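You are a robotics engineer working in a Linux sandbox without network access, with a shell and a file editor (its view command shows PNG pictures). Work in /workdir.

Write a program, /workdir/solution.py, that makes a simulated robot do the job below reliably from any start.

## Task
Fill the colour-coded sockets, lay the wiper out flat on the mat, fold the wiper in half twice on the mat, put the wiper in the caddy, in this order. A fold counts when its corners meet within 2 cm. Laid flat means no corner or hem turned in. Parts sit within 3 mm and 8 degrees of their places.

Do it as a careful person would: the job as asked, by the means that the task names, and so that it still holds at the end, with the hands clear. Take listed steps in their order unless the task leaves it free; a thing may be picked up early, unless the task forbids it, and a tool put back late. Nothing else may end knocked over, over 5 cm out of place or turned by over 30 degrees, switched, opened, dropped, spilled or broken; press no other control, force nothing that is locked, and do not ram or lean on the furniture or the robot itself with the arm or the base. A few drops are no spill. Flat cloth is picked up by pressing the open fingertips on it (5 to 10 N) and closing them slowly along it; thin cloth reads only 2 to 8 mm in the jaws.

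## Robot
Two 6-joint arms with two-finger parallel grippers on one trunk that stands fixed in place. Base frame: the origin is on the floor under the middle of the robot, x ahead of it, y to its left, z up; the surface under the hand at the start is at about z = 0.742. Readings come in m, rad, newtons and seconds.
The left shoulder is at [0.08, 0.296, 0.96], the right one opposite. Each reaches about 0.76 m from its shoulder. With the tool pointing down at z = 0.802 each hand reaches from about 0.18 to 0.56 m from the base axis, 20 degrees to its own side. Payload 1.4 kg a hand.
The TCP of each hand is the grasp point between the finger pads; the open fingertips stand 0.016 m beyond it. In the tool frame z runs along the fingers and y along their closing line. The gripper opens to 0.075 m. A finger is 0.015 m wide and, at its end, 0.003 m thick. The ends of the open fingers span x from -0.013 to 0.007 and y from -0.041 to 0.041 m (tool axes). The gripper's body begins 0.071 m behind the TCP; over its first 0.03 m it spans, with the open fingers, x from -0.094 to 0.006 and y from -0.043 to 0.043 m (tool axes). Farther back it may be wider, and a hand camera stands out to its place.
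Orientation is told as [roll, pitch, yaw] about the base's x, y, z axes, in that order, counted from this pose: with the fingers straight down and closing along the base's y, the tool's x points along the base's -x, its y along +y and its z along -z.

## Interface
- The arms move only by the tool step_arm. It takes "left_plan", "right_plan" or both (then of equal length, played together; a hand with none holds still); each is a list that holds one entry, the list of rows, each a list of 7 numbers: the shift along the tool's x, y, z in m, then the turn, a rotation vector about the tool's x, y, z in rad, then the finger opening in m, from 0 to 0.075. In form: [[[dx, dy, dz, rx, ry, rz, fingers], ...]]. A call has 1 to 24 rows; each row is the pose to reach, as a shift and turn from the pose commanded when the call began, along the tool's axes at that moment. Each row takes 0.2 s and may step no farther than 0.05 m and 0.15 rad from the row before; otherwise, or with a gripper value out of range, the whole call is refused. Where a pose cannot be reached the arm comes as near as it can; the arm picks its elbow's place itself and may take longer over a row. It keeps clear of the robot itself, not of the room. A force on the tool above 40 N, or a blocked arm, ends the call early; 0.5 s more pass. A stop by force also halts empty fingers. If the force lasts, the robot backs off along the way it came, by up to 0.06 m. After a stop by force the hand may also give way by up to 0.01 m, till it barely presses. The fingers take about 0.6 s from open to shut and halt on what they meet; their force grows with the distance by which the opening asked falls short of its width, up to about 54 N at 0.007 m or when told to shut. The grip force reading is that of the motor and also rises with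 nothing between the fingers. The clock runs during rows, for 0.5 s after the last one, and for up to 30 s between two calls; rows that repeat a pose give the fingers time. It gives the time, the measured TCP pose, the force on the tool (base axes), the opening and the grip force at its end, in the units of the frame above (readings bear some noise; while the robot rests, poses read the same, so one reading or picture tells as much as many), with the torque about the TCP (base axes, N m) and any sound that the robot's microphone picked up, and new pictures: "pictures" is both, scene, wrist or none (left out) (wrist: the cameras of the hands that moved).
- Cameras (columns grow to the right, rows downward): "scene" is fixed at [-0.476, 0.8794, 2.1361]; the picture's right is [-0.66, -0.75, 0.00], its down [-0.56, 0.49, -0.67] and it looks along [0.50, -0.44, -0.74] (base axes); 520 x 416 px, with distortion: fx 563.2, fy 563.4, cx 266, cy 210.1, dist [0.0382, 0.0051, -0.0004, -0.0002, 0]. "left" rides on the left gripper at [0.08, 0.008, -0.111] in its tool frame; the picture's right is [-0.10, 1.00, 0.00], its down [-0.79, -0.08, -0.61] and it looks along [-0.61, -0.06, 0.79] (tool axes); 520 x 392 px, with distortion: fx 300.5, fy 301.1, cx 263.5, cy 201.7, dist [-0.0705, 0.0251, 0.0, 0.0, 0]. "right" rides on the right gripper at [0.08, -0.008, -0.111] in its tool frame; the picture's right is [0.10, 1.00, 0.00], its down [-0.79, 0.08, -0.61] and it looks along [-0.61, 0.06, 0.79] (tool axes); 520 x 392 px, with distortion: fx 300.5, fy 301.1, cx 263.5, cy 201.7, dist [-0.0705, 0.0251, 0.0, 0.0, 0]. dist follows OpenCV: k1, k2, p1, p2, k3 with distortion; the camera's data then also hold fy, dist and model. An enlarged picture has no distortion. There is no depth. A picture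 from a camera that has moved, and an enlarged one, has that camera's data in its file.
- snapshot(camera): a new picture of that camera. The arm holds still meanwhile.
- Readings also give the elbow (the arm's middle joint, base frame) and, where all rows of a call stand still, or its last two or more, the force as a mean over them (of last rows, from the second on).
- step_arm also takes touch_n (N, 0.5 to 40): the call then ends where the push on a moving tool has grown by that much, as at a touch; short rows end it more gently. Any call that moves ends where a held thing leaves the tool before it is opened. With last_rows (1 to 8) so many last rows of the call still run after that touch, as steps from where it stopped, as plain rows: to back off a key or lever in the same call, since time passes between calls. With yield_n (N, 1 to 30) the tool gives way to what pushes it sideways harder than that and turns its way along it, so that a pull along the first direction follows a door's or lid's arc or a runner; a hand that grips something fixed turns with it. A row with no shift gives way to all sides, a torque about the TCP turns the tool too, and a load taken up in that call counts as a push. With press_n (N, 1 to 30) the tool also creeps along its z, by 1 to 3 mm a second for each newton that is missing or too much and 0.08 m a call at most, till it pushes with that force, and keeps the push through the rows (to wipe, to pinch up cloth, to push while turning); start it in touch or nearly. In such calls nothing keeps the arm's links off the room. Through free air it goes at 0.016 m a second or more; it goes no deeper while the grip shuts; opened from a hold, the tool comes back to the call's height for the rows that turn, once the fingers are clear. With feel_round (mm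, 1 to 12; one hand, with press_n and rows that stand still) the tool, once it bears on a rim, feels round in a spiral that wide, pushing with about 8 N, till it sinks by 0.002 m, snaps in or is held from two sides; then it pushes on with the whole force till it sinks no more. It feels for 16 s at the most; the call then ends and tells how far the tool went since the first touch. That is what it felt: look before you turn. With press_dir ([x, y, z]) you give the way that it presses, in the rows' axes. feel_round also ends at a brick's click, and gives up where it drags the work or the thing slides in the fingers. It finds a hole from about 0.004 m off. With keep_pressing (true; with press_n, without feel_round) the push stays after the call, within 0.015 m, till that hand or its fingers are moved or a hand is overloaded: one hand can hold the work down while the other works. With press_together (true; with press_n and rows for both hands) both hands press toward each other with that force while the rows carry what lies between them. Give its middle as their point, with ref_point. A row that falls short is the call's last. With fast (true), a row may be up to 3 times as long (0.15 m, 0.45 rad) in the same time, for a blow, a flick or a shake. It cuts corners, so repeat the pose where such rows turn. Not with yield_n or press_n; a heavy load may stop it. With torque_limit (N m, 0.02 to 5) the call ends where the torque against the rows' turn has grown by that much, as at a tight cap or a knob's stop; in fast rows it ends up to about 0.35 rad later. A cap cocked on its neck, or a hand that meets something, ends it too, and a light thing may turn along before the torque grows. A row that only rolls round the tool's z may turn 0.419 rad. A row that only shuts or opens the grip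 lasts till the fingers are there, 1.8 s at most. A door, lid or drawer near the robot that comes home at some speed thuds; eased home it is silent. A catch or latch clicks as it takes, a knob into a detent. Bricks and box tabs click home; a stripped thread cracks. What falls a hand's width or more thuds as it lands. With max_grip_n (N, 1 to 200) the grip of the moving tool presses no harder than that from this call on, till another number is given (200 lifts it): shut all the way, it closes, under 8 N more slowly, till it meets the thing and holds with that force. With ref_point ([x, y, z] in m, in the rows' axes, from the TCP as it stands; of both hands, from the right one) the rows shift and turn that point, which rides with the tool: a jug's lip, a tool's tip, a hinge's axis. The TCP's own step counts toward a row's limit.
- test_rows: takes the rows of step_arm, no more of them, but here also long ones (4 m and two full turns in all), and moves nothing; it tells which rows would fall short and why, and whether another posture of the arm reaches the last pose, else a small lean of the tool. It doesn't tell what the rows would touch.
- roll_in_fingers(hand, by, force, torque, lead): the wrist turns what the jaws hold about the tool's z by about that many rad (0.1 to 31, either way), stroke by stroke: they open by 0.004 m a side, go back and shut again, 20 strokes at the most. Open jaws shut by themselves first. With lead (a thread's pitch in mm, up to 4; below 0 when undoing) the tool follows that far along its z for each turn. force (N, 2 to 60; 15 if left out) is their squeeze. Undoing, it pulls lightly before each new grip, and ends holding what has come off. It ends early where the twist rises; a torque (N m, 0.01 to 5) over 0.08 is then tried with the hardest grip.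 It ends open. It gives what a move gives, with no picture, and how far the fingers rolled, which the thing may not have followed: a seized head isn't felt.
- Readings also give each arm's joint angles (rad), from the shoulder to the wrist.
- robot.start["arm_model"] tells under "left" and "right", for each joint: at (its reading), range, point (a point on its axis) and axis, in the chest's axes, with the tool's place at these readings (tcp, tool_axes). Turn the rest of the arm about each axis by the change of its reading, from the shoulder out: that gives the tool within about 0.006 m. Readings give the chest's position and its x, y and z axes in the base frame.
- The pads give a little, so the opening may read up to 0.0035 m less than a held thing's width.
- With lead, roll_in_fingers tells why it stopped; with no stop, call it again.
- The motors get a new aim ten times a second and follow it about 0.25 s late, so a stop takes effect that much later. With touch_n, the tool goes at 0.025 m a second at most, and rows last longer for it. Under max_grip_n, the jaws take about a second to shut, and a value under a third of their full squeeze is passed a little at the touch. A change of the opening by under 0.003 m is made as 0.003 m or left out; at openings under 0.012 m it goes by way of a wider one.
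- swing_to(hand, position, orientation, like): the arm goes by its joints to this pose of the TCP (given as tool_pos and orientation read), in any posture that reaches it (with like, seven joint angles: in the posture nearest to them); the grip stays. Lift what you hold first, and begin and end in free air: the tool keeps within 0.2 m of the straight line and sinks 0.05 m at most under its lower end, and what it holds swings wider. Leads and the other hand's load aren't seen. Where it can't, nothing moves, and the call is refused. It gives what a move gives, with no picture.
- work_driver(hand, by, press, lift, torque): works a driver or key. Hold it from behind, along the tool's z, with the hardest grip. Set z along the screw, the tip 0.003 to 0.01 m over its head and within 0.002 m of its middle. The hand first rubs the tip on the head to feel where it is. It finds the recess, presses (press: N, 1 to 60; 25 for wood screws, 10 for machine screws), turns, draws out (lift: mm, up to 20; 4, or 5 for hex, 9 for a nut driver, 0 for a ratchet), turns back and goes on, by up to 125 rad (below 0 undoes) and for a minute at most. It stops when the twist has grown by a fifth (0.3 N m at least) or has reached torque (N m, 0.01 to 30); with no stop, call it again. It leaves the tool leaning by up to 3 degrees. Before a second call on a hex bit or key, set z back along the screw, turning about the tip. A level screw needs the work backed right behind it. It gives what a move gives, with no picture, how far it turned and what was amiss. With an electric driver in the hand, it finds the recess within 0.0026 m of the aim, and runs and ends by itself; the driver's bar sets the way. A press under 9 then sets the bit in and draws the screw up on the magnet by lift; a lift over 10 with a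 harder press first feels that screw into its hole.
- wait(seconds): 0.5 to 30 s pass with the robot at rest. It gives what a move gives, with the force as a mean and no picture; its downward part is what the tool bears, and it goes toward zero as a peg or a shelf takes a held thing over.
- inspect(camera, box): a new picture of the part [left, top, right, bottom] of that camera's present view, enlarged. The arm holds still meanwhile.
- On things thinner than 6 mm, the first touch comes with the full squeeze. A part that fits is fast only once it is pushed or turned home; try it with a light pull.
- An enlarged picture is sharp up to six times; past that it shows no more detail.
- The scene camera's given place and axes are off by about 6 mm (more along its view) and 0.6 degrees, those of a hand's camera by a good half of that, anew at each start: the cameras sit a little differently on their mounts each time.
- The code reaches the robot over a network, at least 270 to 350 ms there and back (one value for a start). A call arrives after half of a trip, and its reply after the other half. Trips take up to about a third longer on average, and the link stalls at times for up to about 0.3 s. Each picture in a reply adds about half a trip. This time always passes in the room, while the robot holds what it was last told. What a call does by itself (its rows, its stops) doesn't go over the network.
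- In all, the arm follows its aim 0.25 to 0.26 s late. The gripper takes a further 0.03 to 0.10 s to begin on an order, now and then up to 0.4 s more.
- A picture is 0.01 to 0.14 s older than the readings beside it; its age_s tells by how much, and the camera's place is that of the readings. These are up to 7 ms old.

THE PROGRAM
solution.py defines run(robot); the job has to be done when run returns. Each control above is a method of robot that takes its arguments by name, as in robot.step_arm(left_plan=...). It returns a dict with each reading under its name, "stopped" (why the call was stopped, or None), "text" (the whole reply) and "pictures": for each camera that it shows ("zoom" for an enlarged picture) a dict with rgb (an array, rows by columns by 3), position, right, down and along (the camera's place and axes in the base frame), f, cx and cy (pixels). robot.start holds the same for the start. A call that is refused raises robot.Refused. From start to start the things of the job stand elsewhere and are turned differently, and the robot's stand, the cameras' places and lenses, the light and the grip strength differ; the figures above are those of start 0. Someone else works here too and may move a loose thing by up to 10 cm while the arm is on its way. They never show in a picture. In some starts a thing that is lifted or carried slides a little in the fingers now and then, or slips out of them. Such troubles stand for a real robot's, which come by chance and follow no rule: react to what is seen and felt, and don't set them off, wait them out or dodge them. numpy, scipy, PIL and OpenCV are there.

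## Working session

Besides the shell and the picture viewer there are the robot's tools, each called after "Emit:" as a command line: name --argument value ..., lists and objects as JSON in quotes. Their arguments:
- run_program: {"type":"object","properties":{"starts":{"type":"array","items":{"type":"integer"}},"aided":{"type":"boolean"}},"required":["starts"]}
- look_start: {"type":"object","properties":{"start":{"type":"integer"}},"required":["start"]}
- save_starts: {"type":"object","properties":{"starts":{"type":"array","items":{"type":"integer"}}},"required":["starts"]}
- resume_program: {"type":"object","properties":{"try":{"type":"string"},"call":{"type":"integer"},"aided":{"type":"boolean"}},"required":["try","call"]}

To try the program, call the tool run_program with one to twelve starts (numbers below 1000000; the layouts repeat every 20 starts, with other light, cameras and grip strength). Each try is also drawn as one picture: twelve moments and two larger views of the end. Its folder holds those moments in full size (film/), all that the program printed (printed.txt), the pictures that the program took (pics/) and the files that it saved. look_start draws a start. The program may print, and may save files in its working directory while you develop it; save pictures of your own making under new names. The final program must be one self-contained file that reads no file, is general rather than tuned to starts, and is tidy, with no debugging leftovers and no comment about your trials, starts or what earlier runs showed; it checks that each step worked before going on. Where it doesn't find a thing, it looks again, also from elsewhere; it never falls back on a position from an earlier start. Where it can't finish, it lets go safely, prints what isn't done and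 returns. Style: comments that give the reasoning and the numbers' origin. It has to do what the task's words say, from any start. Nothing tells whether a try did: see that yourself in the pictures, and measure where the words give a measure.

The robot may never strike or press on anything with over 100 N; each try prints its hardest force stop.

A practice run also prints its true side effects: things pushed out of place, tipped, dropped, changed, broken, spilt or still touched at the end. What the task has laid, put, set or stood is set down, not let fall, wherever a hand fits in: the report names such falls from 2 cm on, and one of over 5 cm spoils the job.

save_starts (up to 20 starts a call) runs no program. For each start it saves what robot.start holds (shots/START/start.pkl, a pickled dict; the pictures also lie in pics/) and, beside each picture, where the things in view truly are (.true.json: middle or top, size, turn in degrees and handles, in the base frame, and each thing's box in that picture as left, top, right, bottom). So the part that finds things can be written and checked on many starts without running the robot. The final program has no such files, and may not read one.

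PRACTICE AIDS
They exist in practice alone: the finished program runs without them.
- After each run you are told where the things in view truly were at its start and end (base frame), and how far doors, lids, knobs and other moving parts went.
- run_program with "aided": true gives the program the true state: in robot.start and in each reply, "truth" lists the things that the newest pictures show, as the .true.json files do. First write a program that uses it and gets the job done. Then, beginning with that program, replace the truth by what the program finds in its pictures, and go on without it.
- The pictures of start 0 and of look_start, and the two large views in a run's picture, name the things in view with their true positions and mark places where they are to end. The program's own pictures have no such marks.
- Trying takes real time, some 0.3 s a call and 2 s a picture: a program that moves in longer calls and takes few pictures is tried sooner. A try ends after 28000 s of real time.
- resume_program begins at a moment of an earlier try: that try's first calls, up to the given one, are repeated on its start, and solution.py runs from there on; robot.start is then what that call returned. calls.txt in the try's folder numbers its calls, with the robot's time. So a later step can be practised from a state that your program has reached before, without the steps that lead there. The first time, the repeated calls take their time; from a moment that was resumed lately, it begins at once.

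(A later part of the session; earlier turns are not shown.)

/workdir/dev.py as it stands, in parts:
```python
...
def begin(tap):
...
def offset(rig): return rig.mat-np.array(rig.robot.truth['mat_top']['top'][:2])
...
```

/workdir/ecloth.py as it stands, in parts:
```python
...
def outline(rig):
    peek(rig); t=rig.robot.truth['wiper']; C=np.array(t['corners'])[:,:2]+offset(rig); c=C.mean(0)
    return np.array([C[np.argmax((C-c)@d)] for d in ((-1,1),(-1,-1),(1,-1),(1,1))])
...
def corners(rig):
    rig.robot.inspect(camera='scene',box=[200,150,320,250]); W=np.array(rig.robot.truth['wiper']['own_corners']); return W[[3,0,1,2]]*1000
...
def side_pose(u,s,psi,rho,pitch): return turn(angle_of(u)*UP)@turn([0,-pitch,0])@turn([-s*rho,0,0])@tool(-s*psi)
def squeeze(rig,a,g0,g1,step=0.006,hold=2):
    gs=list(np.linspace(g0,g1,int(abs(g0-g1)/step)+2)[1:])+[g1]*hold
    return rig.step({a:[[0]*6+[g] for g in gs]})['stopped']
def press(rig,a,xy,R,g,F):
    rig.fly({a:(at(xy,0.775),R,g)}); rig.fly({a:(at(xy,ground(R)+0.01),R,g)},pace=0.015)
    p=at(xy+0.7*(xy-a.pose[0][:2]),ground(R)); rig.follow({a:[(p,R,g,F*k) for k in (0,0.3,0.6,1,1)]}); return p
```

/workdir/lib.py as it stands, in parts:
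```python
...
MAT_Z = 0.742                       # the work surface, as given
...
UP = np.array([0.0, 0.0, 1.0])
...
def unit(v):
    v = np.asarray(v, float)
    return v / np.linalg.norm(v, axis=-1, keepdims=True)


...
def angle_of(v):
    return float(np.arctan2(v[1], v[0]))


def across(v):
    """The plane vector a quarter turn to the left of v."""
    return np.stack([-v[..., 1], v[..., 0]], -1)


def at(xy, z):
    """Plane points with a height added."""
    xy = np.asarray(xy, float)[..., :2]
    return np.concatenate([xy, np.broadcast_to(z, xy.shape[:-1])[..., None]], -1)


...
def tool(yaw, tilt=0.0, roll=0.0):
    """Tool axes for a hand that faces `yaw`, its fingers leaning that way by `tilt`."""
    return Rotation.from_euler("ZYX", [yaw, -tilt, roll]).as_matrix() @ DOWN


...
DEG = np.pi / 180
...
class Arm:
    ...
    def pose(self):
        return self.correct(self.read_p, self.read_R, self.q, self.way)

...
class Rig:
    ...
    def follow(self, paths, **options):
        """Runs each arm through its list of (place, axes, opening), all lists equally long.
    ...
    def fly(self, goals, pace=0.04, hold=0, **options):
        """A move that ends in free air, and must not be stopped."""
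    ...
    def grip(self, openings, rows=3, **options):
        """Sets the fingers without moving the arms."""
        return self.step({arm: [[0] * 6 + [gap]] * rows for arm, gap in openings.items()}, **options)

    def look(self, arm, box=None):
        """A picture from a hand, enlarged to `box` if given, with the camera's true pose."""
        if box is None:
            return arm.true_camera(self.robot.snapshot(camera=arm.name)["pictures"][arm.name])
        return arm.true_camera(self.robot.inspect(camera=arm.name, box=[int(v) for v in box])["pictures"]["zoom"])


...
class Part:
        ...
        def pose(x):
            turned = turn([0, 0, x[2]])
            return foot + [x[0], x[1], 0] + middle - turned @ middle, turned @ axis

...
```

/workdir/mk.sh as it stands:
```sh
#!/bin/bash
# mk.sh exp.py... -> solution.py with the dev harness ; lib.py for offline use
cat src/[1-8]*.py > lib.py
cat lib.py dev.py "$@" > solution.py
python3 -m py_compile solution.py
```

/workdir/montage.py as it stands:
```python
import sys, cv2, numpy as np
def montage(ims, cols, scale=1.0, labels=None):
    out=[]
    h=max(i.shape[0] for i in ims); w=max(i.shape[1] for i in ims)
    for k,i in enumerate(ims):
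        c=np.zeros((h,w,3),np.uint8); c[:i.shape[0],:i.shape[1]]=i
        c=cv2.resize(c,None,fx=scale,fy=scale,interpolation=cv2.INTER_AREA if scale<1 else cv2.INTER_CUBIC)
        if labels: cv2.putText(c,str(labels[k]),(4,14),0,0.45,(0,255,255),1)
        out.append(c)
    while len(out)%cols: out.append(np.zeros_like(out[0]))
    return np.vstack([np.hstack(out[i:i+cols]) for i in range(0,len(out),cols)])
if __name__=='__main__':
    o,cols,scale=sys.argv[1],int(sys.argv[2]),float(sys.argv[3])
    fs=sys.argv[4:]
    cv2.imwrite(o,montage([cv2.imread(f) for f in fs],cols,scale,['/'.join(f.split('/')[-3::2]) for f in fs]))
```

```bash
cd /workdir && cat src/50_parts.py; cat off.py t13.py lg.py p4.py ed.py
```

```text
# ---------------------------------------------------------------------------------------------
# The parts and the caddy, and how they are found
# ---------------------------------------------------------------------------------------------

class Part:
    """A round part.  Its pose is its foot's middle and the direction from there to its top."""

    def __init__(self, name, colour, rings, paint, crisp):
        self.name, self.colour = name, colour
        self.rings = np.array(rings) / 1000     # (height, radius) from the foot up
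        self.paint = paint                      # between rings: 1 the code's colour, 0 another, 2 either
        self.crisp = crisp                      # the rings that show as sharp edges
        self.radius, self.height = self.rings[0, 1], self.rings[-1, 0]
        painted = [self.rings[i:i + 2, 0] for i, kind in enumerate(paint) if kind == 1]
        self.middle = (np.min(painted) + np.max(painted)) / 2
        self.foot = self.axis = None
        self.seated = False
        self.mishaps = 0

    def circles(self, camera, foot, axis, angles):
        """Points on all rings, at angles counted from the side that faces the camera."""
        side = unit(np.cross(axis, camera.p - foot))
        spokes = np.cos(angles)[..., None] * np.cross(side, axis) + np.sin(angles)[..., None] * side
        return foot + self.rings[:, :1, None] * axis + self.rings[:, 1:, None] * spokes

    def wire(self, camera, foot, axis):
        """Its outline and the near halves of its rings, as fit_edges takes them."""
        away = np.linalg.norm(np.cross(axis, camera.p - foot))
        rim = np.arccos(np.minimum(self.rings[:, 1:] / away, 0.9))       # where the view grazes each ring
        arcs = [self.circles(camera, foot, axis, rim * np.linspace(-0.9, 0.9, 17) + d)[self.crisp] for d in (0, 0.01)]
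        sides = self.circles(camera, foot, axis, rim * [-1, 1])
        edges = [[points.reshape(-1, 3) for points in arcs]]
        for i, length in enumerate(np.diff(self.rings[:, 0])):
            shares = np.linspace(0, 1, int(length / 0.002) + 2)[1:-1, None, None]
            edges.append([(sides[i] + (shares + d) * (sides[i + 1] - sides[i])).reshape(-1, 3) for d in (0, 0.01)])
        return tuple(np.concatenate(points) for points in zip(*edges))

    def surface(self):
        """Points about 1 cm apart on the part where it now is."""
        heights = np.linspace(0, self.height, 9)
        radii = np.interp(heights, *self.rings.T)
        side = unit(np.cross(self.axis, [0.3, 0.5, 0.8]))
        spokes = turn(np.linspace(0, 2 * np.pi, 10, endpoint=False)[:, None] * self.axis) @ side
        spokes = np.r_[spokes, np.zeros((1, 3))]
        return (self.foot + heights[:, None, None] * self.axis + radii[:, None, None] * spokes).reshape(-1, 3)

    def sunk(self):
        """What shows of it when it stands in its socket."""
        other = copy.copy(self)
        other.rings = np.maximum(self.rings, [STRIP_Z - TRAY_Z, 0])
        return other

    def overlap(self, camera, foot, axis):
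        """How well (0 to 1) a pose explains where a picture shows this part's colour.

        Also gives the share of the part that is in view, and the shift (pixels) that would help.
        """
        if not hasattr(camera, "colours"):
            camera.colours = colour_masks(camera.rgb)
        rings = camera.pixel(self.circles(camera, foot, axis, np.linspace(0, 2 * np.pi, 12, endpoint=False)))
        margin = 0.3 * np.ptp(rings[0], axis=0).max()
        low = np.clip(rings.min((0, 1)) - margin, 0, camera.clear.shape[::-1]).astype(int)
        high = np.clip(rings.max((0, 1)) + margin, 0, camera.clear.shape[::-1]).astype(int)
        if not camera.inside(rings).any():
            return 0.0, 0.0, np.zeros(2)
        drawn = np.zeros((high - low)[::-1], np.uint8)
        for i in range(len(self.paint))[::1 if (camera.p - foot) @ axis > self.middle else -1]:    # far ones first
            hull = cv2.convexHull(np.round((rings[i:i + 2].reshape(-1, 2) - low) * 16).astype(np.int32))
            cv2.fillConvexPoly(drawn, hull, self.paint[i], shift=4)
        window = np.s_[low[1]:high[1], low[0]:high[0]]
        counts = camera.clear[window] & (drawn != 2)
        expected, seen = counts & (drawn == 1), counts & camera.colours[self.colour][window]
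        pieces = ndimage.label(seen)[0]
        touching = np.unique(pieces[seen & (drawn > 0)])
        if len(touching):       # a patch that stands apart is another thing, such as the socket's label
            seen = np.isin(pieces, touching)
        in_view = sample(camera.clear, rings).mean() ** 2
        if not expected.any() or not seen.any():
            return 0.0, in_view, np.zeros(2)
        # The best shift lays the most of the colour where it belongs.
        half = np.array(drawn.shape) // 3
        pattern = np.float32([0, 1, 0.4])[drawn]
        fits = cv2.matchTemplate(np.pad(seen, np.c_[half, half]).astype(np.float32), pattern, cv2.TM_CCORR)
        shift = (np.argwhere(fits > 0.98 * fits.max()).mean(0) - half)[::-1]
        return (expected & seen).sum() / (expected | seen).sum(), in_view, shift

    def pose_at(self, xy, floor, direction=None):
        """Standing at xy, or lying with its coloured middle there and its top toward a direction."""
        if direction is None:
            return at(xy, floor), UP
        axis = at(heading(direction), 0)
        return at(xy, floor + self.radius) - self.middle * axis, axis

    def centred(self, camera, foot, axis, limit):
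        """Slides a pose level, by `limit` at most, onto the colour in a picture: (match, in view, foot)."""
        middle = start = foot + self.middle * axis
        for rounds in range(3):
            match, in_view, shift = self.overlap(camera, middle - self.middle * axis, axis)
            if match < 0.05 or rounds == 2:
                return match, in_view, middle - self.middle * axis
            step = at(camera.on_plane(camera.pixel(middle) + shift, start[2]) - start[:2], 0)
            middle = start + step * min(1, limit / (np.linalg.norm(step) + 1e-9))

    def refined(self, camera, foot, axis, limit=0.006):
        """A nearly known pose on a level floor, fitted to one picture: (score, foot, axis)."""
        foot = self.centred(camera, foot, axis, limit)[2]
        middle = self.middle * axis

        def pose(x):
            turned = turn([0, 0, x[2]])
            return foot + [x[0], x[1], 0] + middle - turned @ middle, turned @ axis

        x, share = fit_edges(camera, lambda x: self.wire(camera, *pose(x)), [0, 0, 0], [0.003, 0.003, 0.2],
                             [0.004, 0.002, 0.001])
        return (self.overlap(camera, *pose(x))[0] + share) / 2, *pose(x)

    def locate(self, cameras, floor_at):
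        """The pose, standing or lying, that agrees best with all the pictures; two Nones if none does.

        From one place a standing part can look like a lying one; from two it can't.
        """
        matches = []
        for camera in cameras:
            self.overlap(camera, camera.p + camera.R[:, 2], UP)
            mask = opened(camera.colours[self.colour] & camera.clear, 1)
            _, _, stats, middles = cv2.connectedComponentsWithStats(mask.astype(np.uint8))
            for area, pixel in zip(stats[1:, cv2.CC_STAT_AREA], middles[1:]):
                distance = dist(at(camera.on_plane(pixel, TABLE_Z), TABLE_Z), camera.p)
                # The colour shows over 1.5 to 30 square cm, whichever way a part faces.
                if distance > 0.6 or not 1.5e-4 < area * (distance / camera.f) ** 2 < 30e-4:
                    continue
                for floor in {floor_at(camera.on_plane(pixel, TABLE_Z + z)) for z in (0.01, 0.025, 0.04)}:
                    for direction in (None, *np.arange(0, 2 * np.pi, np.pi / 8)):
                        xy = camera.on_plane(pixel, floor + (self.middle if direction is None else self.radius))
                        foot, axis = self.pose_at(xy, floor, direction)
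                        match, in_view, foot = self.centred(camera, foot, axis, 0.02)
                        if match > 0.35 and in_view > 0.5 and floor_at(foot + self.middle * axis) == floor:
                            # Views agree to 5 mm.  A pose that few of them show starts with a doubt.
                            votes = [self.centred(other, foot, axis, 0.005)[:2] for other in cameras] + [(0.3, 0.4)]
                            votes, weights = np.transpose(votes)
                            matches.append((votes @ weights / weights.sum() + 0.1 * axis[2], camera, foot, axis))
        # The colour alone doesn't tell top from foot; the edges of the whole shape do.
        fits = []
        for agreement, camera, foot, axis in sorted(matches, key=lambda match: -match[0])[:6]:
            score, foot, axis = self.refined(camera, foot, axis)
            fits.append((agreement + score, foot, axis))
        score, foot, axis = max(fits, key=lambda fit: fit[0], default=(0, None, None))
        return (foot, axis) if score > 0.95 else (None, None)       # true matches reach 1.2 to 1.8


def kit():
    """The five parts, measured in close pictures (mm)."""
    gauge = [(0, 9.9), (44, 9.9), (45, 5.5), (65, 5.5)], (1, 1, 0), [0, 1, 3]
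    return [Part("wax stick", "blue", [(0, 11.4), (34.7, 11.4), (61, 11.4)], (0, 1), [0, 1, 2]),
            Part("red gauge", "red", *gauge), Part("green gauge", "green", *gauge),
            Part("tip brush", "brown", [(0, 11), (48.5, 11), (49.5, 8), (71, 9.7)], (1, 1, 2), [0, 1]),
            Part("oil dropper", "yellow", [(0, 13.5), (24, 13.5), (44, 13.5), (52, 13.5), (63, 6.5), (84, 2.7)],
                 (1, 2, 1, 1, 0), [0, 4])]


STRIP_Z = TABLE_Z + 0.024       # the top of the socket strip and of the tray's rim
TRAY_Z = TABLE_Z + 0.004        # the floor of the tray and of the sockets
PITCH = 0.04
LABEL_HALF = np.array([0.005, 0.013])
LABEL_AHEAD = -0.024            # from its socket, along the caddy
CADDY_BOX = np.array([[-0.033, -0.108], [0.297, 0.108]])    # from the middle socket: along, across
TRAY_BOX = np.array([[0.031, -0.1], [0.289, 0.1]])


def find_labels(camera):
    """The colour labels in a picture, as (colour, place, direction of the long side)."""
    points = plane_grid(camera.on_plane(camera.pixel(camera.p + camera.R[:, 2]), STRIP_Z), 0.3, 0.001)
    pixels = camera.pixel(at(points, STRIP_Z)).astype(np.float32)
    a, b = tints(cv2.remap(camera.rgb, pixels, None, cv2.INTER_LINEAR))
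    seen = cv2.remap(camera.clear.astype(np.uint8), pixels, None, cv2.INTER_NEAREST) > 0
    pieces = ndimage.label(opened((np.hypot(a, b) > 0.2) & seen, 1))[0]
    labels = []
    for number, window in enumerate(ndimage.find_objects(pieces), 1):
        piece = pieces[window] == number
        if 170 < piece.sum() < 400:         # 26 by 10 mm, give or take the blur
            spots = points[window][piece]
            spread, axes = np.linalg.eigh(np.cov(spots.T))
            if np.all(np.abs(np.sqrt(3 * spread) - LABEL_HALF) < 0.0017) and piece.sum() > 1e7 * np.sqrt(spread.prod()):
                u, v = np.median(a[window][piece]), np.median(b[window][piece])
                colour = "blue" if v < -0.15 else "green" if u < 0 else "red" if u > v else \
                    "yellow" if v > 0.58 else "brown"
                labels.append((colour, spots.mean(0), axes[:, 1]))
    return labels


class Caddy:
    """The caddy's pose, given by its middle socket and the direction from there into the tray."""

    def __init__(self):
        self.origin, self.yaw = None, 0.0
        self.slots = None       # for each colour, how many pitches its socket lies to the left of the middle

    def place(self, local, pose=None):
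        x, y, yaw = (*self.origin, self.yaw) if pose is None else pose
        local = np.asarray(local, float)
        return [x, y] + local[..., :1] * heading(yaw) + local[..., 1:] * across(heading(yaw))

    def local(self, xy):
        return (np.asarray(xy)[..., :2] - self.origin) @ np.c_[heading(self.yaw), across(heading(self.yaw))]

    def socket(self, part):
        return self.place([0, self.slots[part.colour] * PITCH])

    def within(self, box, xy, margin=0.0):
        local = self.local(xy)
        return ((local > box[0] - margin) & (local < box[1] + margin)).all(-1)

    def read_code(self, cameras):
        """Finds the row of five labels, and which colour is where; says whether it could."""
        labels = [label for camera in cameras for label in find_labels(camera)]
        for _, middle, along in labels:
            along = along * np.sign(along[1])       # the caddy's front faces the robot
            row = {}
            for colour, place, _ in labels:
                slot = round((place - middle) @ along / PITCH)
                if abs(slot) <= 2 and dist(place, middle + slot * PITCH * along) < 0.008:
                    row[colour] = slot
            if sorted(row.values()) == [-2, -1, 0, 1, 2]:
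                self.slots = row
                return any([self.sight(camera) for camera in cameras])
        return False

    def sight(self, camera):
        """Takes the pose from a picture that shows two labels or more; says whether it did."""
        labels = find_labels(camera)
        poses = []
        for colour, place, along in labels:
            for other, there, _ in labels:
                gap = (self.slots[other] - self.slots[colour]) * PITCH
                if gap > 0 and abs(dist(place, there) - gap) < 0.004 and abs(unit(there - place) @ along) > 0.97:
                    yaw = angle_of(there - place) - np.pi / 2
                    poses.append((gap, *self.place([-LABEL_AHEAD, -self.slots[colour] * PITCH], (*place, yaw)), yaw))
        if not poses:
            return False
        *origin, self.yaw = max(poses)[1:]
        self.origin = np.array(origin)
        return True

    def wire(self, pose):
        """The outlines of the labels, as fit_edges takes them."""
        corners = LABEL_HALF * [[-1, -1], [-1, 1], [1, 1], [1, -1], [-1, -1]]
        ring = np.concatenate([np.linspace(a, b, count)[1:-1]
                               for a, b, count in zip(corners, corners[1:], (12, 7, 12, 7))])
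        onward = ring + 0.001 * (np.abs(ring) < LABEL_HALF - 1e-6)
        middles = np.array([[[LABEL_AHEAD, slot * PITCH]] for slot in self.slots.values()])
        return tuple(at(self.place((middles + points).reshape(-1, 2), pose), STRIP_Z) for points in (ring, onward))
import pickle,glob,sys
from lib import *
np.set_printoptions(linewidth=200, suppress=True, precision=4)
def rundir(r): return sorted(glob.glob('runs/*'))[-1] if r=='last' else (r if r.startswith('runs') else glob.glob('runs/'+r+'*')[0])
def cams(r):
    out=[]
    for d in pickle.load(open(rundir(r)+'/cams.pkl','rb')):
        c=Camera.__new__(Camera); c.__dict__.update(d['cam']); c.d=d; out.append(c)
        a=Arm.__new__(Arm); a.mount=lambda m=d['mount']: m; c.clear=a.unhidden(c,d['width'])
    return out
def save(img,name='tmp/a.png'): cv2.imwrite(name,np.ascontiguousarray(np.clip(img,0,255).astype(np.uint8)[...,::-1]) if img.ndim==3 else np.clip(img,0,255).astype(np.uint8))
def start(s): return pickle.load(open(f'shots/{s}/start.pkl','rb'))
def off(c): return c.d['mat']-np.array(c.d['truth']['mat_top']['top'][:2])
def txy(c,name): return np.array(c.d['truth'][name]['centre'][:2])+off(c)
NAMES=['wax stick','red gauge','green gauge','tip brush','oil dropper']
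def crop_fit(c,p,foot,axis,text,size=200,half=45,extra=None):
    u,v=c.pixel(foot+axis*p.height/2); k=size/(2*half)
    M=np.array([[k,0,size/2-k*u],[0,k,size/2-k*v]]); im=cv2.warpAffine(c.rgb,M,(size,size),flags=cv2.INTER_CUBIC)
    if hasattr(c,'colours'):
        m=cv2.warpAffine(c.colours[p.colour].astype(np.uint8)*255,M,(size,size))>127; im[m^ndimage.binary_erosion(m)]=(0,255,255)
    W=p.wire(c,foot,axis)[0]
    if extra is not None: W=np.r_[W,extra]
    for q in c.pixel(W)@M[:,:2].T+M[:,2]: cv2.circle(im,(int(round(q[0])),int(round(q[1]))),0,(255,0,255),-1)
    cv2.putText(im,text,(2,12),0,0.42,(0,0,0),1); return im
def sheet(ims,cols):
    ims=ims+[ims[0]*0]*(-len(ims)%cols); save(np.vstack([np.hstack(ims[i:i+cols]) for i in range(0,len(ims),cols)]))
import lib,io
class _U(pickle.Unpickler):
    def find_class(s,m,n): return getattr(lib,n) if n in('Rig','Arm','Camera','Part','Caddy','Kitting','Wiper','Folding','Job') and hasattr(lib,n) else super().find_class(m,n)
def states(n=100): return [_U(open(f,'rb')).load() for f in sorted(glob.glob('tmp/states/*.pkl'))[-n:]]
from off import *
from montage import montage
r=sys.argv[1]; a,b=int(sys.argv[2]),int(sys.argv[3]); C=[c for c in cams(r) if a<=c.d['n']<=b]
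if len(sys.argv)>6: C=[c for c in C if c.d['zoom']==bool(int(sys.argv[6]))]
cv2.imwrite('tmp/a.png',montage([np.ascontiguousarray(c.rgb[...,::-1]) for c in C],int(sys.argv[4]),float(sys.argv[5]),[f"{c.d['n']} w{c.d['width']*1000:.1f}" for c in C]))
from off import *
L=pickle.load(open(rundir(sys.argv[1])+'/log.pkl','rb')); a,b=int(sys.argv[2]),int(sys.argv[3]); hands=sys.argv[4].split(',') if len(sys.argv)>4 else ['left']
for i,(n,k,o) in enumerate(L):
    if a<=i<=b and 'time_s' in o and n not in('inspect','snapshot'):
        print(i,n[:4],round(o['time_s'],1),*[f"{len(k.get(h+'_plan',[[]])[0])} {np.round(np.array(o[h+'_tool_pos'])*1000,1).tolist()} F{o[h+'_ft_force']} w{o[h+'_finger_gap']*1000:.1f}" for h in hands],o['stopped'] or '',o.get('sound',''))
def experiment(tap):
    rig=begin(tap); l=rig.left
    if rig.tag=='start': calibrate(rig); checkpoint(rig,'cal')
    K=rig.kit=Kitting(rig); ins=K.insert
    def insert(p):
        n=K.note; K.trace=[]
        try: ins(p)
        finally: print(p.name[:3],n,len(K.trace),int(p.seated),end='; '); open('trace.txt','a').write(f'{p.name} {K.trace}\n')
    K.insert=insert
    try: K.run()
    finally: del K.insert
    park(rig,l); checkpoint(rig,'parts')
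VERBOSE=0
def sub(f,a,b,n=1):
    s=open(f).read(); assert a in s,(f,a); open(f,'w').write(s.replace(a,b,n))
def cut(f,a,b,new):
    s=open(f).read(); i=s.index(a); j=s.index(b,i) if b else len(s); open(f,'w').write(s[:i]+new+s[j:])
```

```bash
cd /workdir && sed -n '/^def experiment/,$p' runs/052_start0/solution.py | tail -70; cat runs/052_start0/printed.txt; cat runs/051_start0/printed.txt; cat runs/053_start0/printed.txt; python3 t13.py 053 0 200 4 0.75
```

```text
def experiment(tap):
    rig=begin(tap); r,l=rig.right,rig.left
    if rig.tag!='placed':
        C=outline(rig); slide(rig,r,C.mean(0),0,np.array([0.43,-0.02]),-angle_of(C[3]-C[0])); park(rig,r); checkpoint(rig,'placed')
    v=variant(); gt,peak=VAR[v]
    C=outline(rig); n=unit(C[0]+C[3]-C[1]-C[2]); u=-across(n); W0=corners(rig); print(C.round(3).tolist())
    F,g0=8,0.072; ro=0.72; gl=0.04; pitch=0.1; u3=at(u,0)
    a=C[3]-0.125*u
    xy=a-n*0.076; R=tool(angle_of(n),0.65); Rl=side_pose(u,1,0,ro,pitch)
    def low(inset,z,along=0,g=gl): return at(a-n*inset+u*along,MAT_Z+z)-Rl[:,1]*(g/2+0.003)-u3*0.003,Rl,g
    rig.fly({r:(at(xy,0.78),R,g0),l:low(-0.04,0.04,0.03)})
    rig.fly({r:(at(xy,ground(R)+0.01),R,g0),l:low(-0.04,0.008,0.03)},pace=0.015)
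    p=at(xy+0.7*(xy-r.pose[0][:2]),ground(R))
    s=rig.follow({r:[(p,R,g0,F*k) for k in (0,0.3,0.6,1,1)]+[(p,R,w,F) for w in np.linspace(g0,gt,7)[1:]]+[(p,R,gt,F)]*2}); print('tent',s,(corners(rig)-W0)[:,:2].round().tolist()); c=rig.look(l)
    s,h=hem_profile(c,a-n*0.002,n,u); print((h*1000).round().astype(int)[::2].tolist()); w=np.maximum(h-0.5*h.max(),0); apex=s@w/w.sum(); print('apex',apex)
    s=rig.follow({l:[low(i,0.003,apex) for i in np.linspace(-0.03,0.006,8)]+[low(0.006,0.003,apex)]*2}); rig.look(l)
    rig.grip({l:0.0},rows=4); print('grip',l.width); rig.look(l)
    rig.grip({l:0.014})
    rig.follow({r:[(p,R,w,F) for w in np.linspace(gt,0.075,7)[1:]]+[(p,R,0.075,F/2)]}); rig.look(l)
    print('flat',(corners(rig)-W0)[:,:2].round().tolist())
    def off():
        W=corners(rig)[:,:2]/1000+offset(rig); m=W[np.argsort(W@u)[2:]].mean(0); return (m-l.pose[0][:2]-0.003*u)@u
    e=off(); print('from end',e); pl=low(0.006,0.003,apex)[0]+(e-0.016)*u3
    rig.fly({l:(pl-0.04*u3-0.004*UP,Rl,0.014)},pace=0.006); rig.look(l); rig.fly({l:(pl-0.004*UP,Rl,0.014)},pace=0.006,hold=1); rig.look(l); rig.grip({l:0.0}); rig.follow({r:[(p,R,0.075,0),(p+0.03*UP,R,0.075)]}); print('from end',off(),l.width,(corners(rig)-W0)[:,:2].round().tolist()); rig.look(l)
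    W=corners(rig)[:,:2]/1000+offset(rig); near=W[np.argsort(W@u)[:2]].mean(0); far=W[np.argsort(W@u)[2:]].mean(0)
    goal=near+(pl[:2]-far)*1; goal=goal-2*u*((pl[:2]-far)@u)
    C=outline(rig); g=0.04; xr=C[2]-u*0.021+n*(g/2+0.006); Rr=side_pose(u,-1,0,0,pitch+0.1)
    rig.fly({r:(at(xr,0.79),Rr,g)}); rig.look(r)
    S=pinch5(rig,{r:(xr,Rr)},g,7); rig.follow({r:[(*S[r],0,7*k) for k in (0.5,0)]}); print('R',r.width); rig.look(r)
    rig.fly({r:(at(xr+n*0.005,MAT_Z+0.015),side_pose(u,-1,0,ro,pitch),0)},pace=0.01); rig.look(r)
    A={l:pl[:2],r:xr+n*0.0}; D=goal-pl[:2]; print('sep',dist(A[l],A[r]),'D',D)
    rows=[]
    for t in np.linspace(0,1,31)[1:]:
        k=(1-np.cos(np.pi*t))/2; h=0.015+peak*np.sin(np.pi*t)**1.0*(1-0.3*(k-0.5))
        rows.append((k,h,np.interp(t,[0,0.1,0.42,0.8,1],[0,0.15,1.57,2.4,2.55]),np.interp(t,[0,1],[pitch,0.15])))
    P={a:[(at(A[a]+k*D,MAT_Z+h),side_pose(u,a.side,psi,ro,pi),0) for k,h,psi,pi in rows] for a in A}
    for i,j in ((0,10),(10,20),(20,30)):
        s=rig.follow({a:p[i:j] for a,p in P.items()}); show(rig,f'arc{j}'+(s or '')); rig.look(l)
    rig.grip({l:0.014,r:0.014},rows=3); rig.look(r)
    rig.fly({a:(P[a][-1][0]+at(n*a.side*0.04,0.01),side_pose(u,a.side,2.35,ro,0.15),None) for a in A},pace=0.008); show(rig,'end'); rig.look(l)
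    rig.fly({a:(a.pose[0]+[0.03,0,0.08],side_pose(u,a.side,1.2,0.5,0),None) for a in A})
    park(rig,l); rig.fly({r:(at(C.mean(0)+[-0.12,0],0.88),tool(0.3),OPEN)}); rig.look(r)
VAR=[(0.03,0.08),(0.03,0.08)]
variant 0
[[0.28, 0.069], [0.277, -0.099], [0.552, -0.107], [0.558, 0.062]]
tent None [[18.0, -3.0], [16.0, -1.0], [-18.0, 0.0], [-18.0, -1.0]]
[1, 1, 1, 1, 1, 1, 1, 1, 2, 3, 5, 9, 18, 13, 8, 5, 4, 3, 2, 2, 2]
apex 0.009461538461538506
grip 0.0026
flat [[15.0, 8.0], [13.0, 11.0], [-13.0, 9.0], [-9.0, 8.0]]
from end 0.10564680900297836
from end 0.023558017750936196 0.0 [[19.0, 12.0], [16.0, 13.0], [-7.0, 7.0], [0.0, 1.0]]
R 0.0038
sep 0.11711682039496304 D [-0.2038  0.0126]
arc10 x [-249. -253.   -2.] y [106. 100.   2.] z [1. 1. 1. 9.] max 272 top 105
arc20 x [-131. -135.   12.] y [67. 62. -1.] z [ 1.  1. 10. 19.] max 160 top 97
arc30 x [-90. -94.  15.] y [57. 51.  3.] z [ 1.  1. 25. 27.] max 121 top 34
end x [-93. -97.  16.] y [59. 53.  3.] z [ 1.  1. 23. 26.] max 126 top 32
slide None [-8. -0.  4.] [-2.2 -0.9  2.9]
CP placed 100 t 167
variant 0
[[0.28, 0.069], [0.277, -0.099], [0.552, -0.107], [0.558, 0.062]]
tent None [[21.0, -2.0], [21.0, -2.0], [9.0, -12.0], [13.0, -12.0]]
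[2, 2, 2, 2, 2, 2, 2, 2, 2, 3, 3, 3, 3, 3, 4, 6, 9, 16, -12, -12, -12]
apex 0.028888888888888953
grip 0.0019
flat [[22.0, -2.0], [23.0, -1.0], [14.0, -11.0], [19.0, -15.0]]
from end 0.03430701179952525
from end 0.020323005107363654 0.0017 [[22.0, -2.0], [23.0, -1.0], [20.0, -11.0], [18.0, -21.0]]
R 0.0
sep 0.13022679458295278 D [-0.2294  0.0188]
arc10 x [-201. -201.   73.] y [34. 28. 24.] z [  1.   1.   1. 105.] max 274 top 105
arc20 x [-64. -64. 210.] y [25. 19. 14.] z [ 1.  1.  1. 95.] max 274 top 95
arc30 x [  1.   1. 273.] y [15.  9. -7.] z [ 1.  1.  1. 27.] max 274 top 32
Traceback (most recent call last):
  File "solution.py", line 545, in fly
    stopped = self.move(goals, pace, hold, **options)
  File "solution.py", line 541, in move
    return self.follow(self.line(goals, pace, hold), **options)
           ~~~~~~~~~~~^^^^^^^^^^^^^^^^^^^^^^^^^^^^^^^^^^^^^^^^^
  File "solution.py", line 499, in follow
    raise Unfinished(f"the {arm.name} hand can't reach {np.round(p, 3)}")
<run_path>.Unfinished: the left hand can't reach [0.325 0.1   0.766]
tent (0.055, 0.055, 90) None [[25, 5, 0], [25, 6, 0], [-12, -4, 0], [-8, -5, 0]]
[True, True, True, True, True, True]
flat [[20, 5], [19, 6], [-7, 6], [-5, 6]]
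tent (0.05, 0.052, 60) None [[7, 2, 0], [6, 2, 0], [-14, 7, 5], [-15, 10, 6]]
[True, True, True, True, True, True]
flat [[2, 1], [2, 1], [5, 2], [3, 3]]
tent (0.045, 0.045, 45) None [[2, 1, 0], [2, 1, 0], [-28, 8, 20], [-17, 10, 21]]
[True, True, True, True, True, True]
flat [[1, 1], [2, 1], [1, 4], [3, 3]]
tent (0.055, 0.075, 70) None [[19, 6, 0], [19, 5, 0], [-14, 0, 7], [-16, 1, 8]]
[True, True, True, True, True, True]
flat [[-2, 0], [-1, 0], [-2, 3], [0, 2]]
```

View /workdir/tmp/a.png

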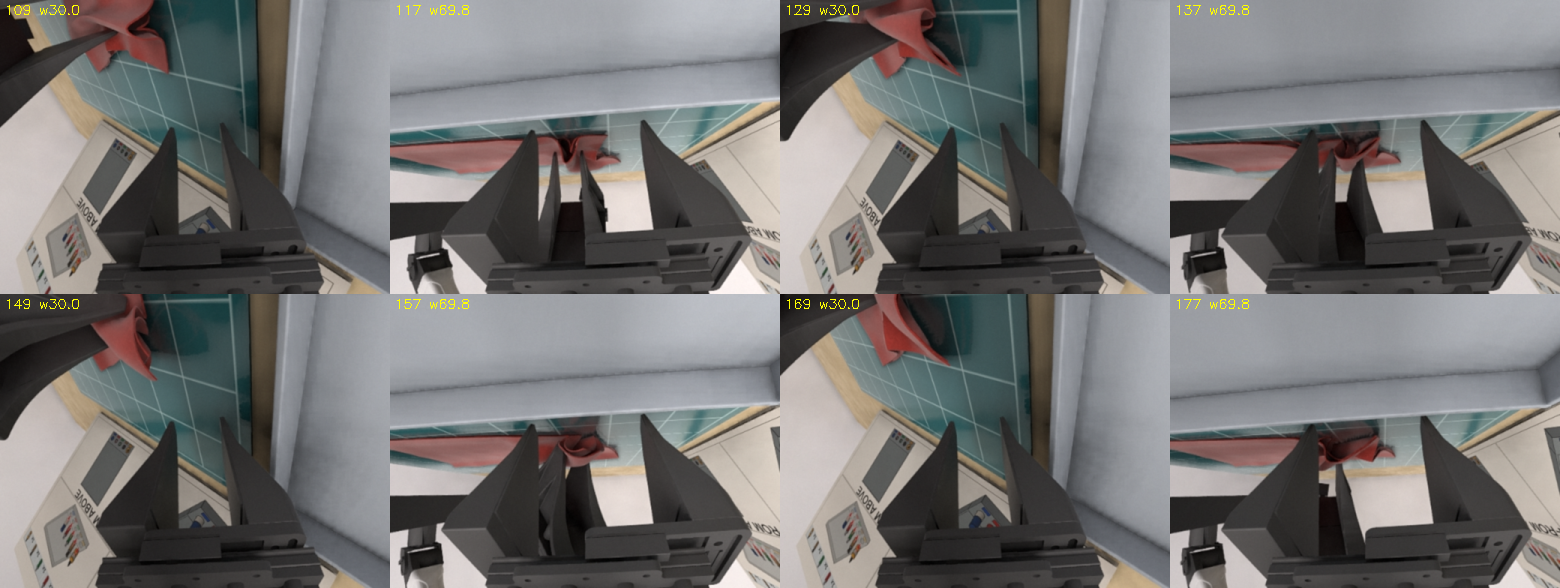

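```bash
cd /workdir && cat > e19.py <<'EOF'
def far2(rig,u):
    W=corners(rig)/1000; W[:,:2]+=offset(rig); return W[np.argsort(W[:,:2]@u)[2:]]
def experiment(tap):
    rig=begin(tap); r,l=rig.right,rig.left
    F,g0=8,0.072; ro=0.8; gl=0.036
    for e,q,yaw,gt,mode in ((.045,.045,45,.03,0),(.045,.045,45,.042,0),(.045,.045,45,.036,1),(.04,.04,45,.042,1)):
        C=outline(rig); n=unit(C[0]+C[3]-C[1]-C[2]); u=-across(n); u3=at(u,0); n3=at(n,0)
        def rep(tag):
            T=far2(rig,u); d=T-at(C[3],MAT_Z); print(tag,[(np.array([x@u3,x@n3,x[2]])*1000).round().astype(int).tolist() for x in d],'w',round(l.width*1000,1)); return T
        Rl=side_pose(u,1,0,ro,0.1)
        def low(a,z,g=gl): return at(a,MAT_Z+z)-Rl[:,1]*(g/2+0.003)-u3*0.003,Rl,g
        R=tool(angle_of(u)+yaw*DEG,0.72); xy=C[3]-q*u-e*n
        rep(f'--{e,gt,mode}'); rig.fly({l:low(C[3]+0.045*n,0.012)}); p=press(rig,r,xy,R,g0,F)
        s=squeeze(rig,r,g0,gt); T=rep('tent'); c=rig.look(l)
        tip=T[np.argmin(T@u3)][:2]; a=tip-0.010*u
        s=rig.follow({l:[low(a+i*n,0.003) for i in np.linspace(0.03,-0.006,8)]+[low(a-0.006*n,0.003)]*2}); rig.look(l); rep('in'+(s or ''))
        rig.grip({l:0.0 if mode==0 else 0.012},rows=3); rep('shut'); 
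        p0=low(a-0.006*n,0.003)[0]; p1=p0+at(C[3]-T.mean(0)[:2],0)
        gs=np.linspace(gt,0.074,8)[1:]
        s=rig.follow({r:[(p,R,g,F) for g in gs]+[(p,R,0.074,F/2)],l:[(p0+k*(p1-p0),Rl,l.gap) for k in [*np.linspace(0,1,8)[1:],1]]}); rep('untent'+(s or ''))
        rig.grip({l:0.0},rows=3); rig.follow({r:[(p,R,0.074,0),(p+0.03*UP,R,0.074)]}); rig.look(l)
        rig.fly({l:(p1+0.02*UP-0.004*u3,Rl,0)},pace=0.01); T=rep('up'); print('tips',((l.pose[0]-at(C[3],MAT_Z))@np.c_[u3,n3,UP]*1000).round()); rig.look(l)
        rig.fly({l:(p1,Rl,0)},pace=0.01); rig.grip({l:0.014}); rig.fly({l:(p1+0.04*n3+0.004*UP,Rl,None)},pace=0.008)
EOF
./mk.sh ecloth.py e19.py
```

```text
(no output)
```

Emit:
resume_program --try "051_start0" --call 100 --aided true

```text
start 0: the program ran to its end; ended at 299 s after 100 calls; force stops 0; side effects: none; picture: runs/054_start0/film.png
truly, at the start (base frame, m): oil dropper middle [0.234, 0.334, 0.782], turned 131.0 degrees; tip brush middle [0.233, 0.413, 0.776], turned 118.0 degrees; green gauge middle [0.215, 0.179, 0.773], turned -56.0 degrees; red gauge middle [0.249, 0.243, 0.773], turned -59.0 degrees; wax stick middle [0.323, 0.478, 0.771], turned -139.0 degrees; wiper middle [0.451, -0.362, 0.742], its own corners [[0.273, -0.248, 0.744], [0.298, -0.513, 0.742], [0.635, -0.481, 0.741], [0.603, -0.205, 0.743]], 99% lying open; mat top [0.42, -0.07, 0.742], turned -90.0 degrees; caddy top [0.488, 0.275, 0.744], turned -90.0 degrees; caddy middle [0.46, 0.275, 0.752], turned -90.0 degrees
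truly, at the end (base frame, m): oil dropper middle [0.234, 0.334, 0.782], turned 131.0 degrees; tip brush middle [0.233, 0.413, 0.776], turned 118.0 degrees; red gauge middle [0.249, 0.243, 0.773], turned -59.0 degrees; wax stick middle [0.323, 0.478, 0.771], turned -139.0 degrees; wiper middle [0.428, 0.003, 0.745], its own corners [[0.294, 0.08, 0.743], [0.554, 0.072, 0.755], [0.549, 0.073, 0.75], [0.298, 0.088, 0.743]], 47% lying open; mat top [0.42, -0.07, 0.742], turned -90.0 degrees; caddy top [0.488, 0.275, 0.744], turned -90.0 degrees; caddy middle [0.46, 0.275, 0.752], turned -90.0 degrees; leaflet middle [0.769, 0.01, 0.873], turned -90.0 degrees
--(0.045, 0.03, 0) [[-1, -4, 1], [0, 0, 3]] w 39.8
tent [[5, -16, 1], [9, -15, 6]] w 36.0
in [[6, -19, 1], [11, -27, 6]] w 36.0
shut [[6, -19, 1], [12, -25, 6]] w 0.0
untent [[-1, -3, 1], [0, 1, 3]] w 0.0
up [[-1, -2, 1], [1, 2, 3]] w 0.0
tips [-21. -22.  33.]
--(0.045, 0.042, 0) [[-2, -4, 1], [0, 0, 3]] w 13.9
tent [[5, -17, 1], [8, -11, 7]] w 36.0
in [[5, -17, 1], [9, -21, 16]] w 36.0
shut [[4, -32, 23], [5, -17, 1]] w 2.2
untent [[-5, -28, 18], [1, -11, 1]] w 2.2
up [[-9, -23, 36], [2, -3, 1]] w 2.2
tips [-22. -26.  33.]
--(0.045, 0.036, 1) [[0, 0, 18], [4, -17, 1]] w 14.2
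tent [[-20, 13, 26], [-16, -2, 9]] w 36.2
in [[-16, -2, 12], [-15, -20, 30]] w 36.2
shut [[-17, 0, 9], [-11, -15, 21]] w 12.2
untent [[4, -22, 19], [5, -10, 1]] w 12.2
up [[2, -11, 17], [6, -10, 1]] w 0.0
tips [-20. -12.  35.]
--(0.04, 0.042, 1) [[-3, -4, 20], [0, 0, 1]] w 13.9
tent [[-15, 0, 25], [-13, 12, 26]] w 36.0
in [[-18, -33, 27], [-17, -29, 26]] w 36.0
shut [[-26, -17, 9], [-22, -23, 18]] w 12.0
untent [[-14, -36, 20], [-2, -30, 24]] w 12.0
up [[-11, -24, 27], [-10, -29, 39]] w 0.5
tips [-19. -25.  34.]
```

```bash
cd /workdir && python3 t13.py last 0 400 4 0.75
```

```text
(no output)
```

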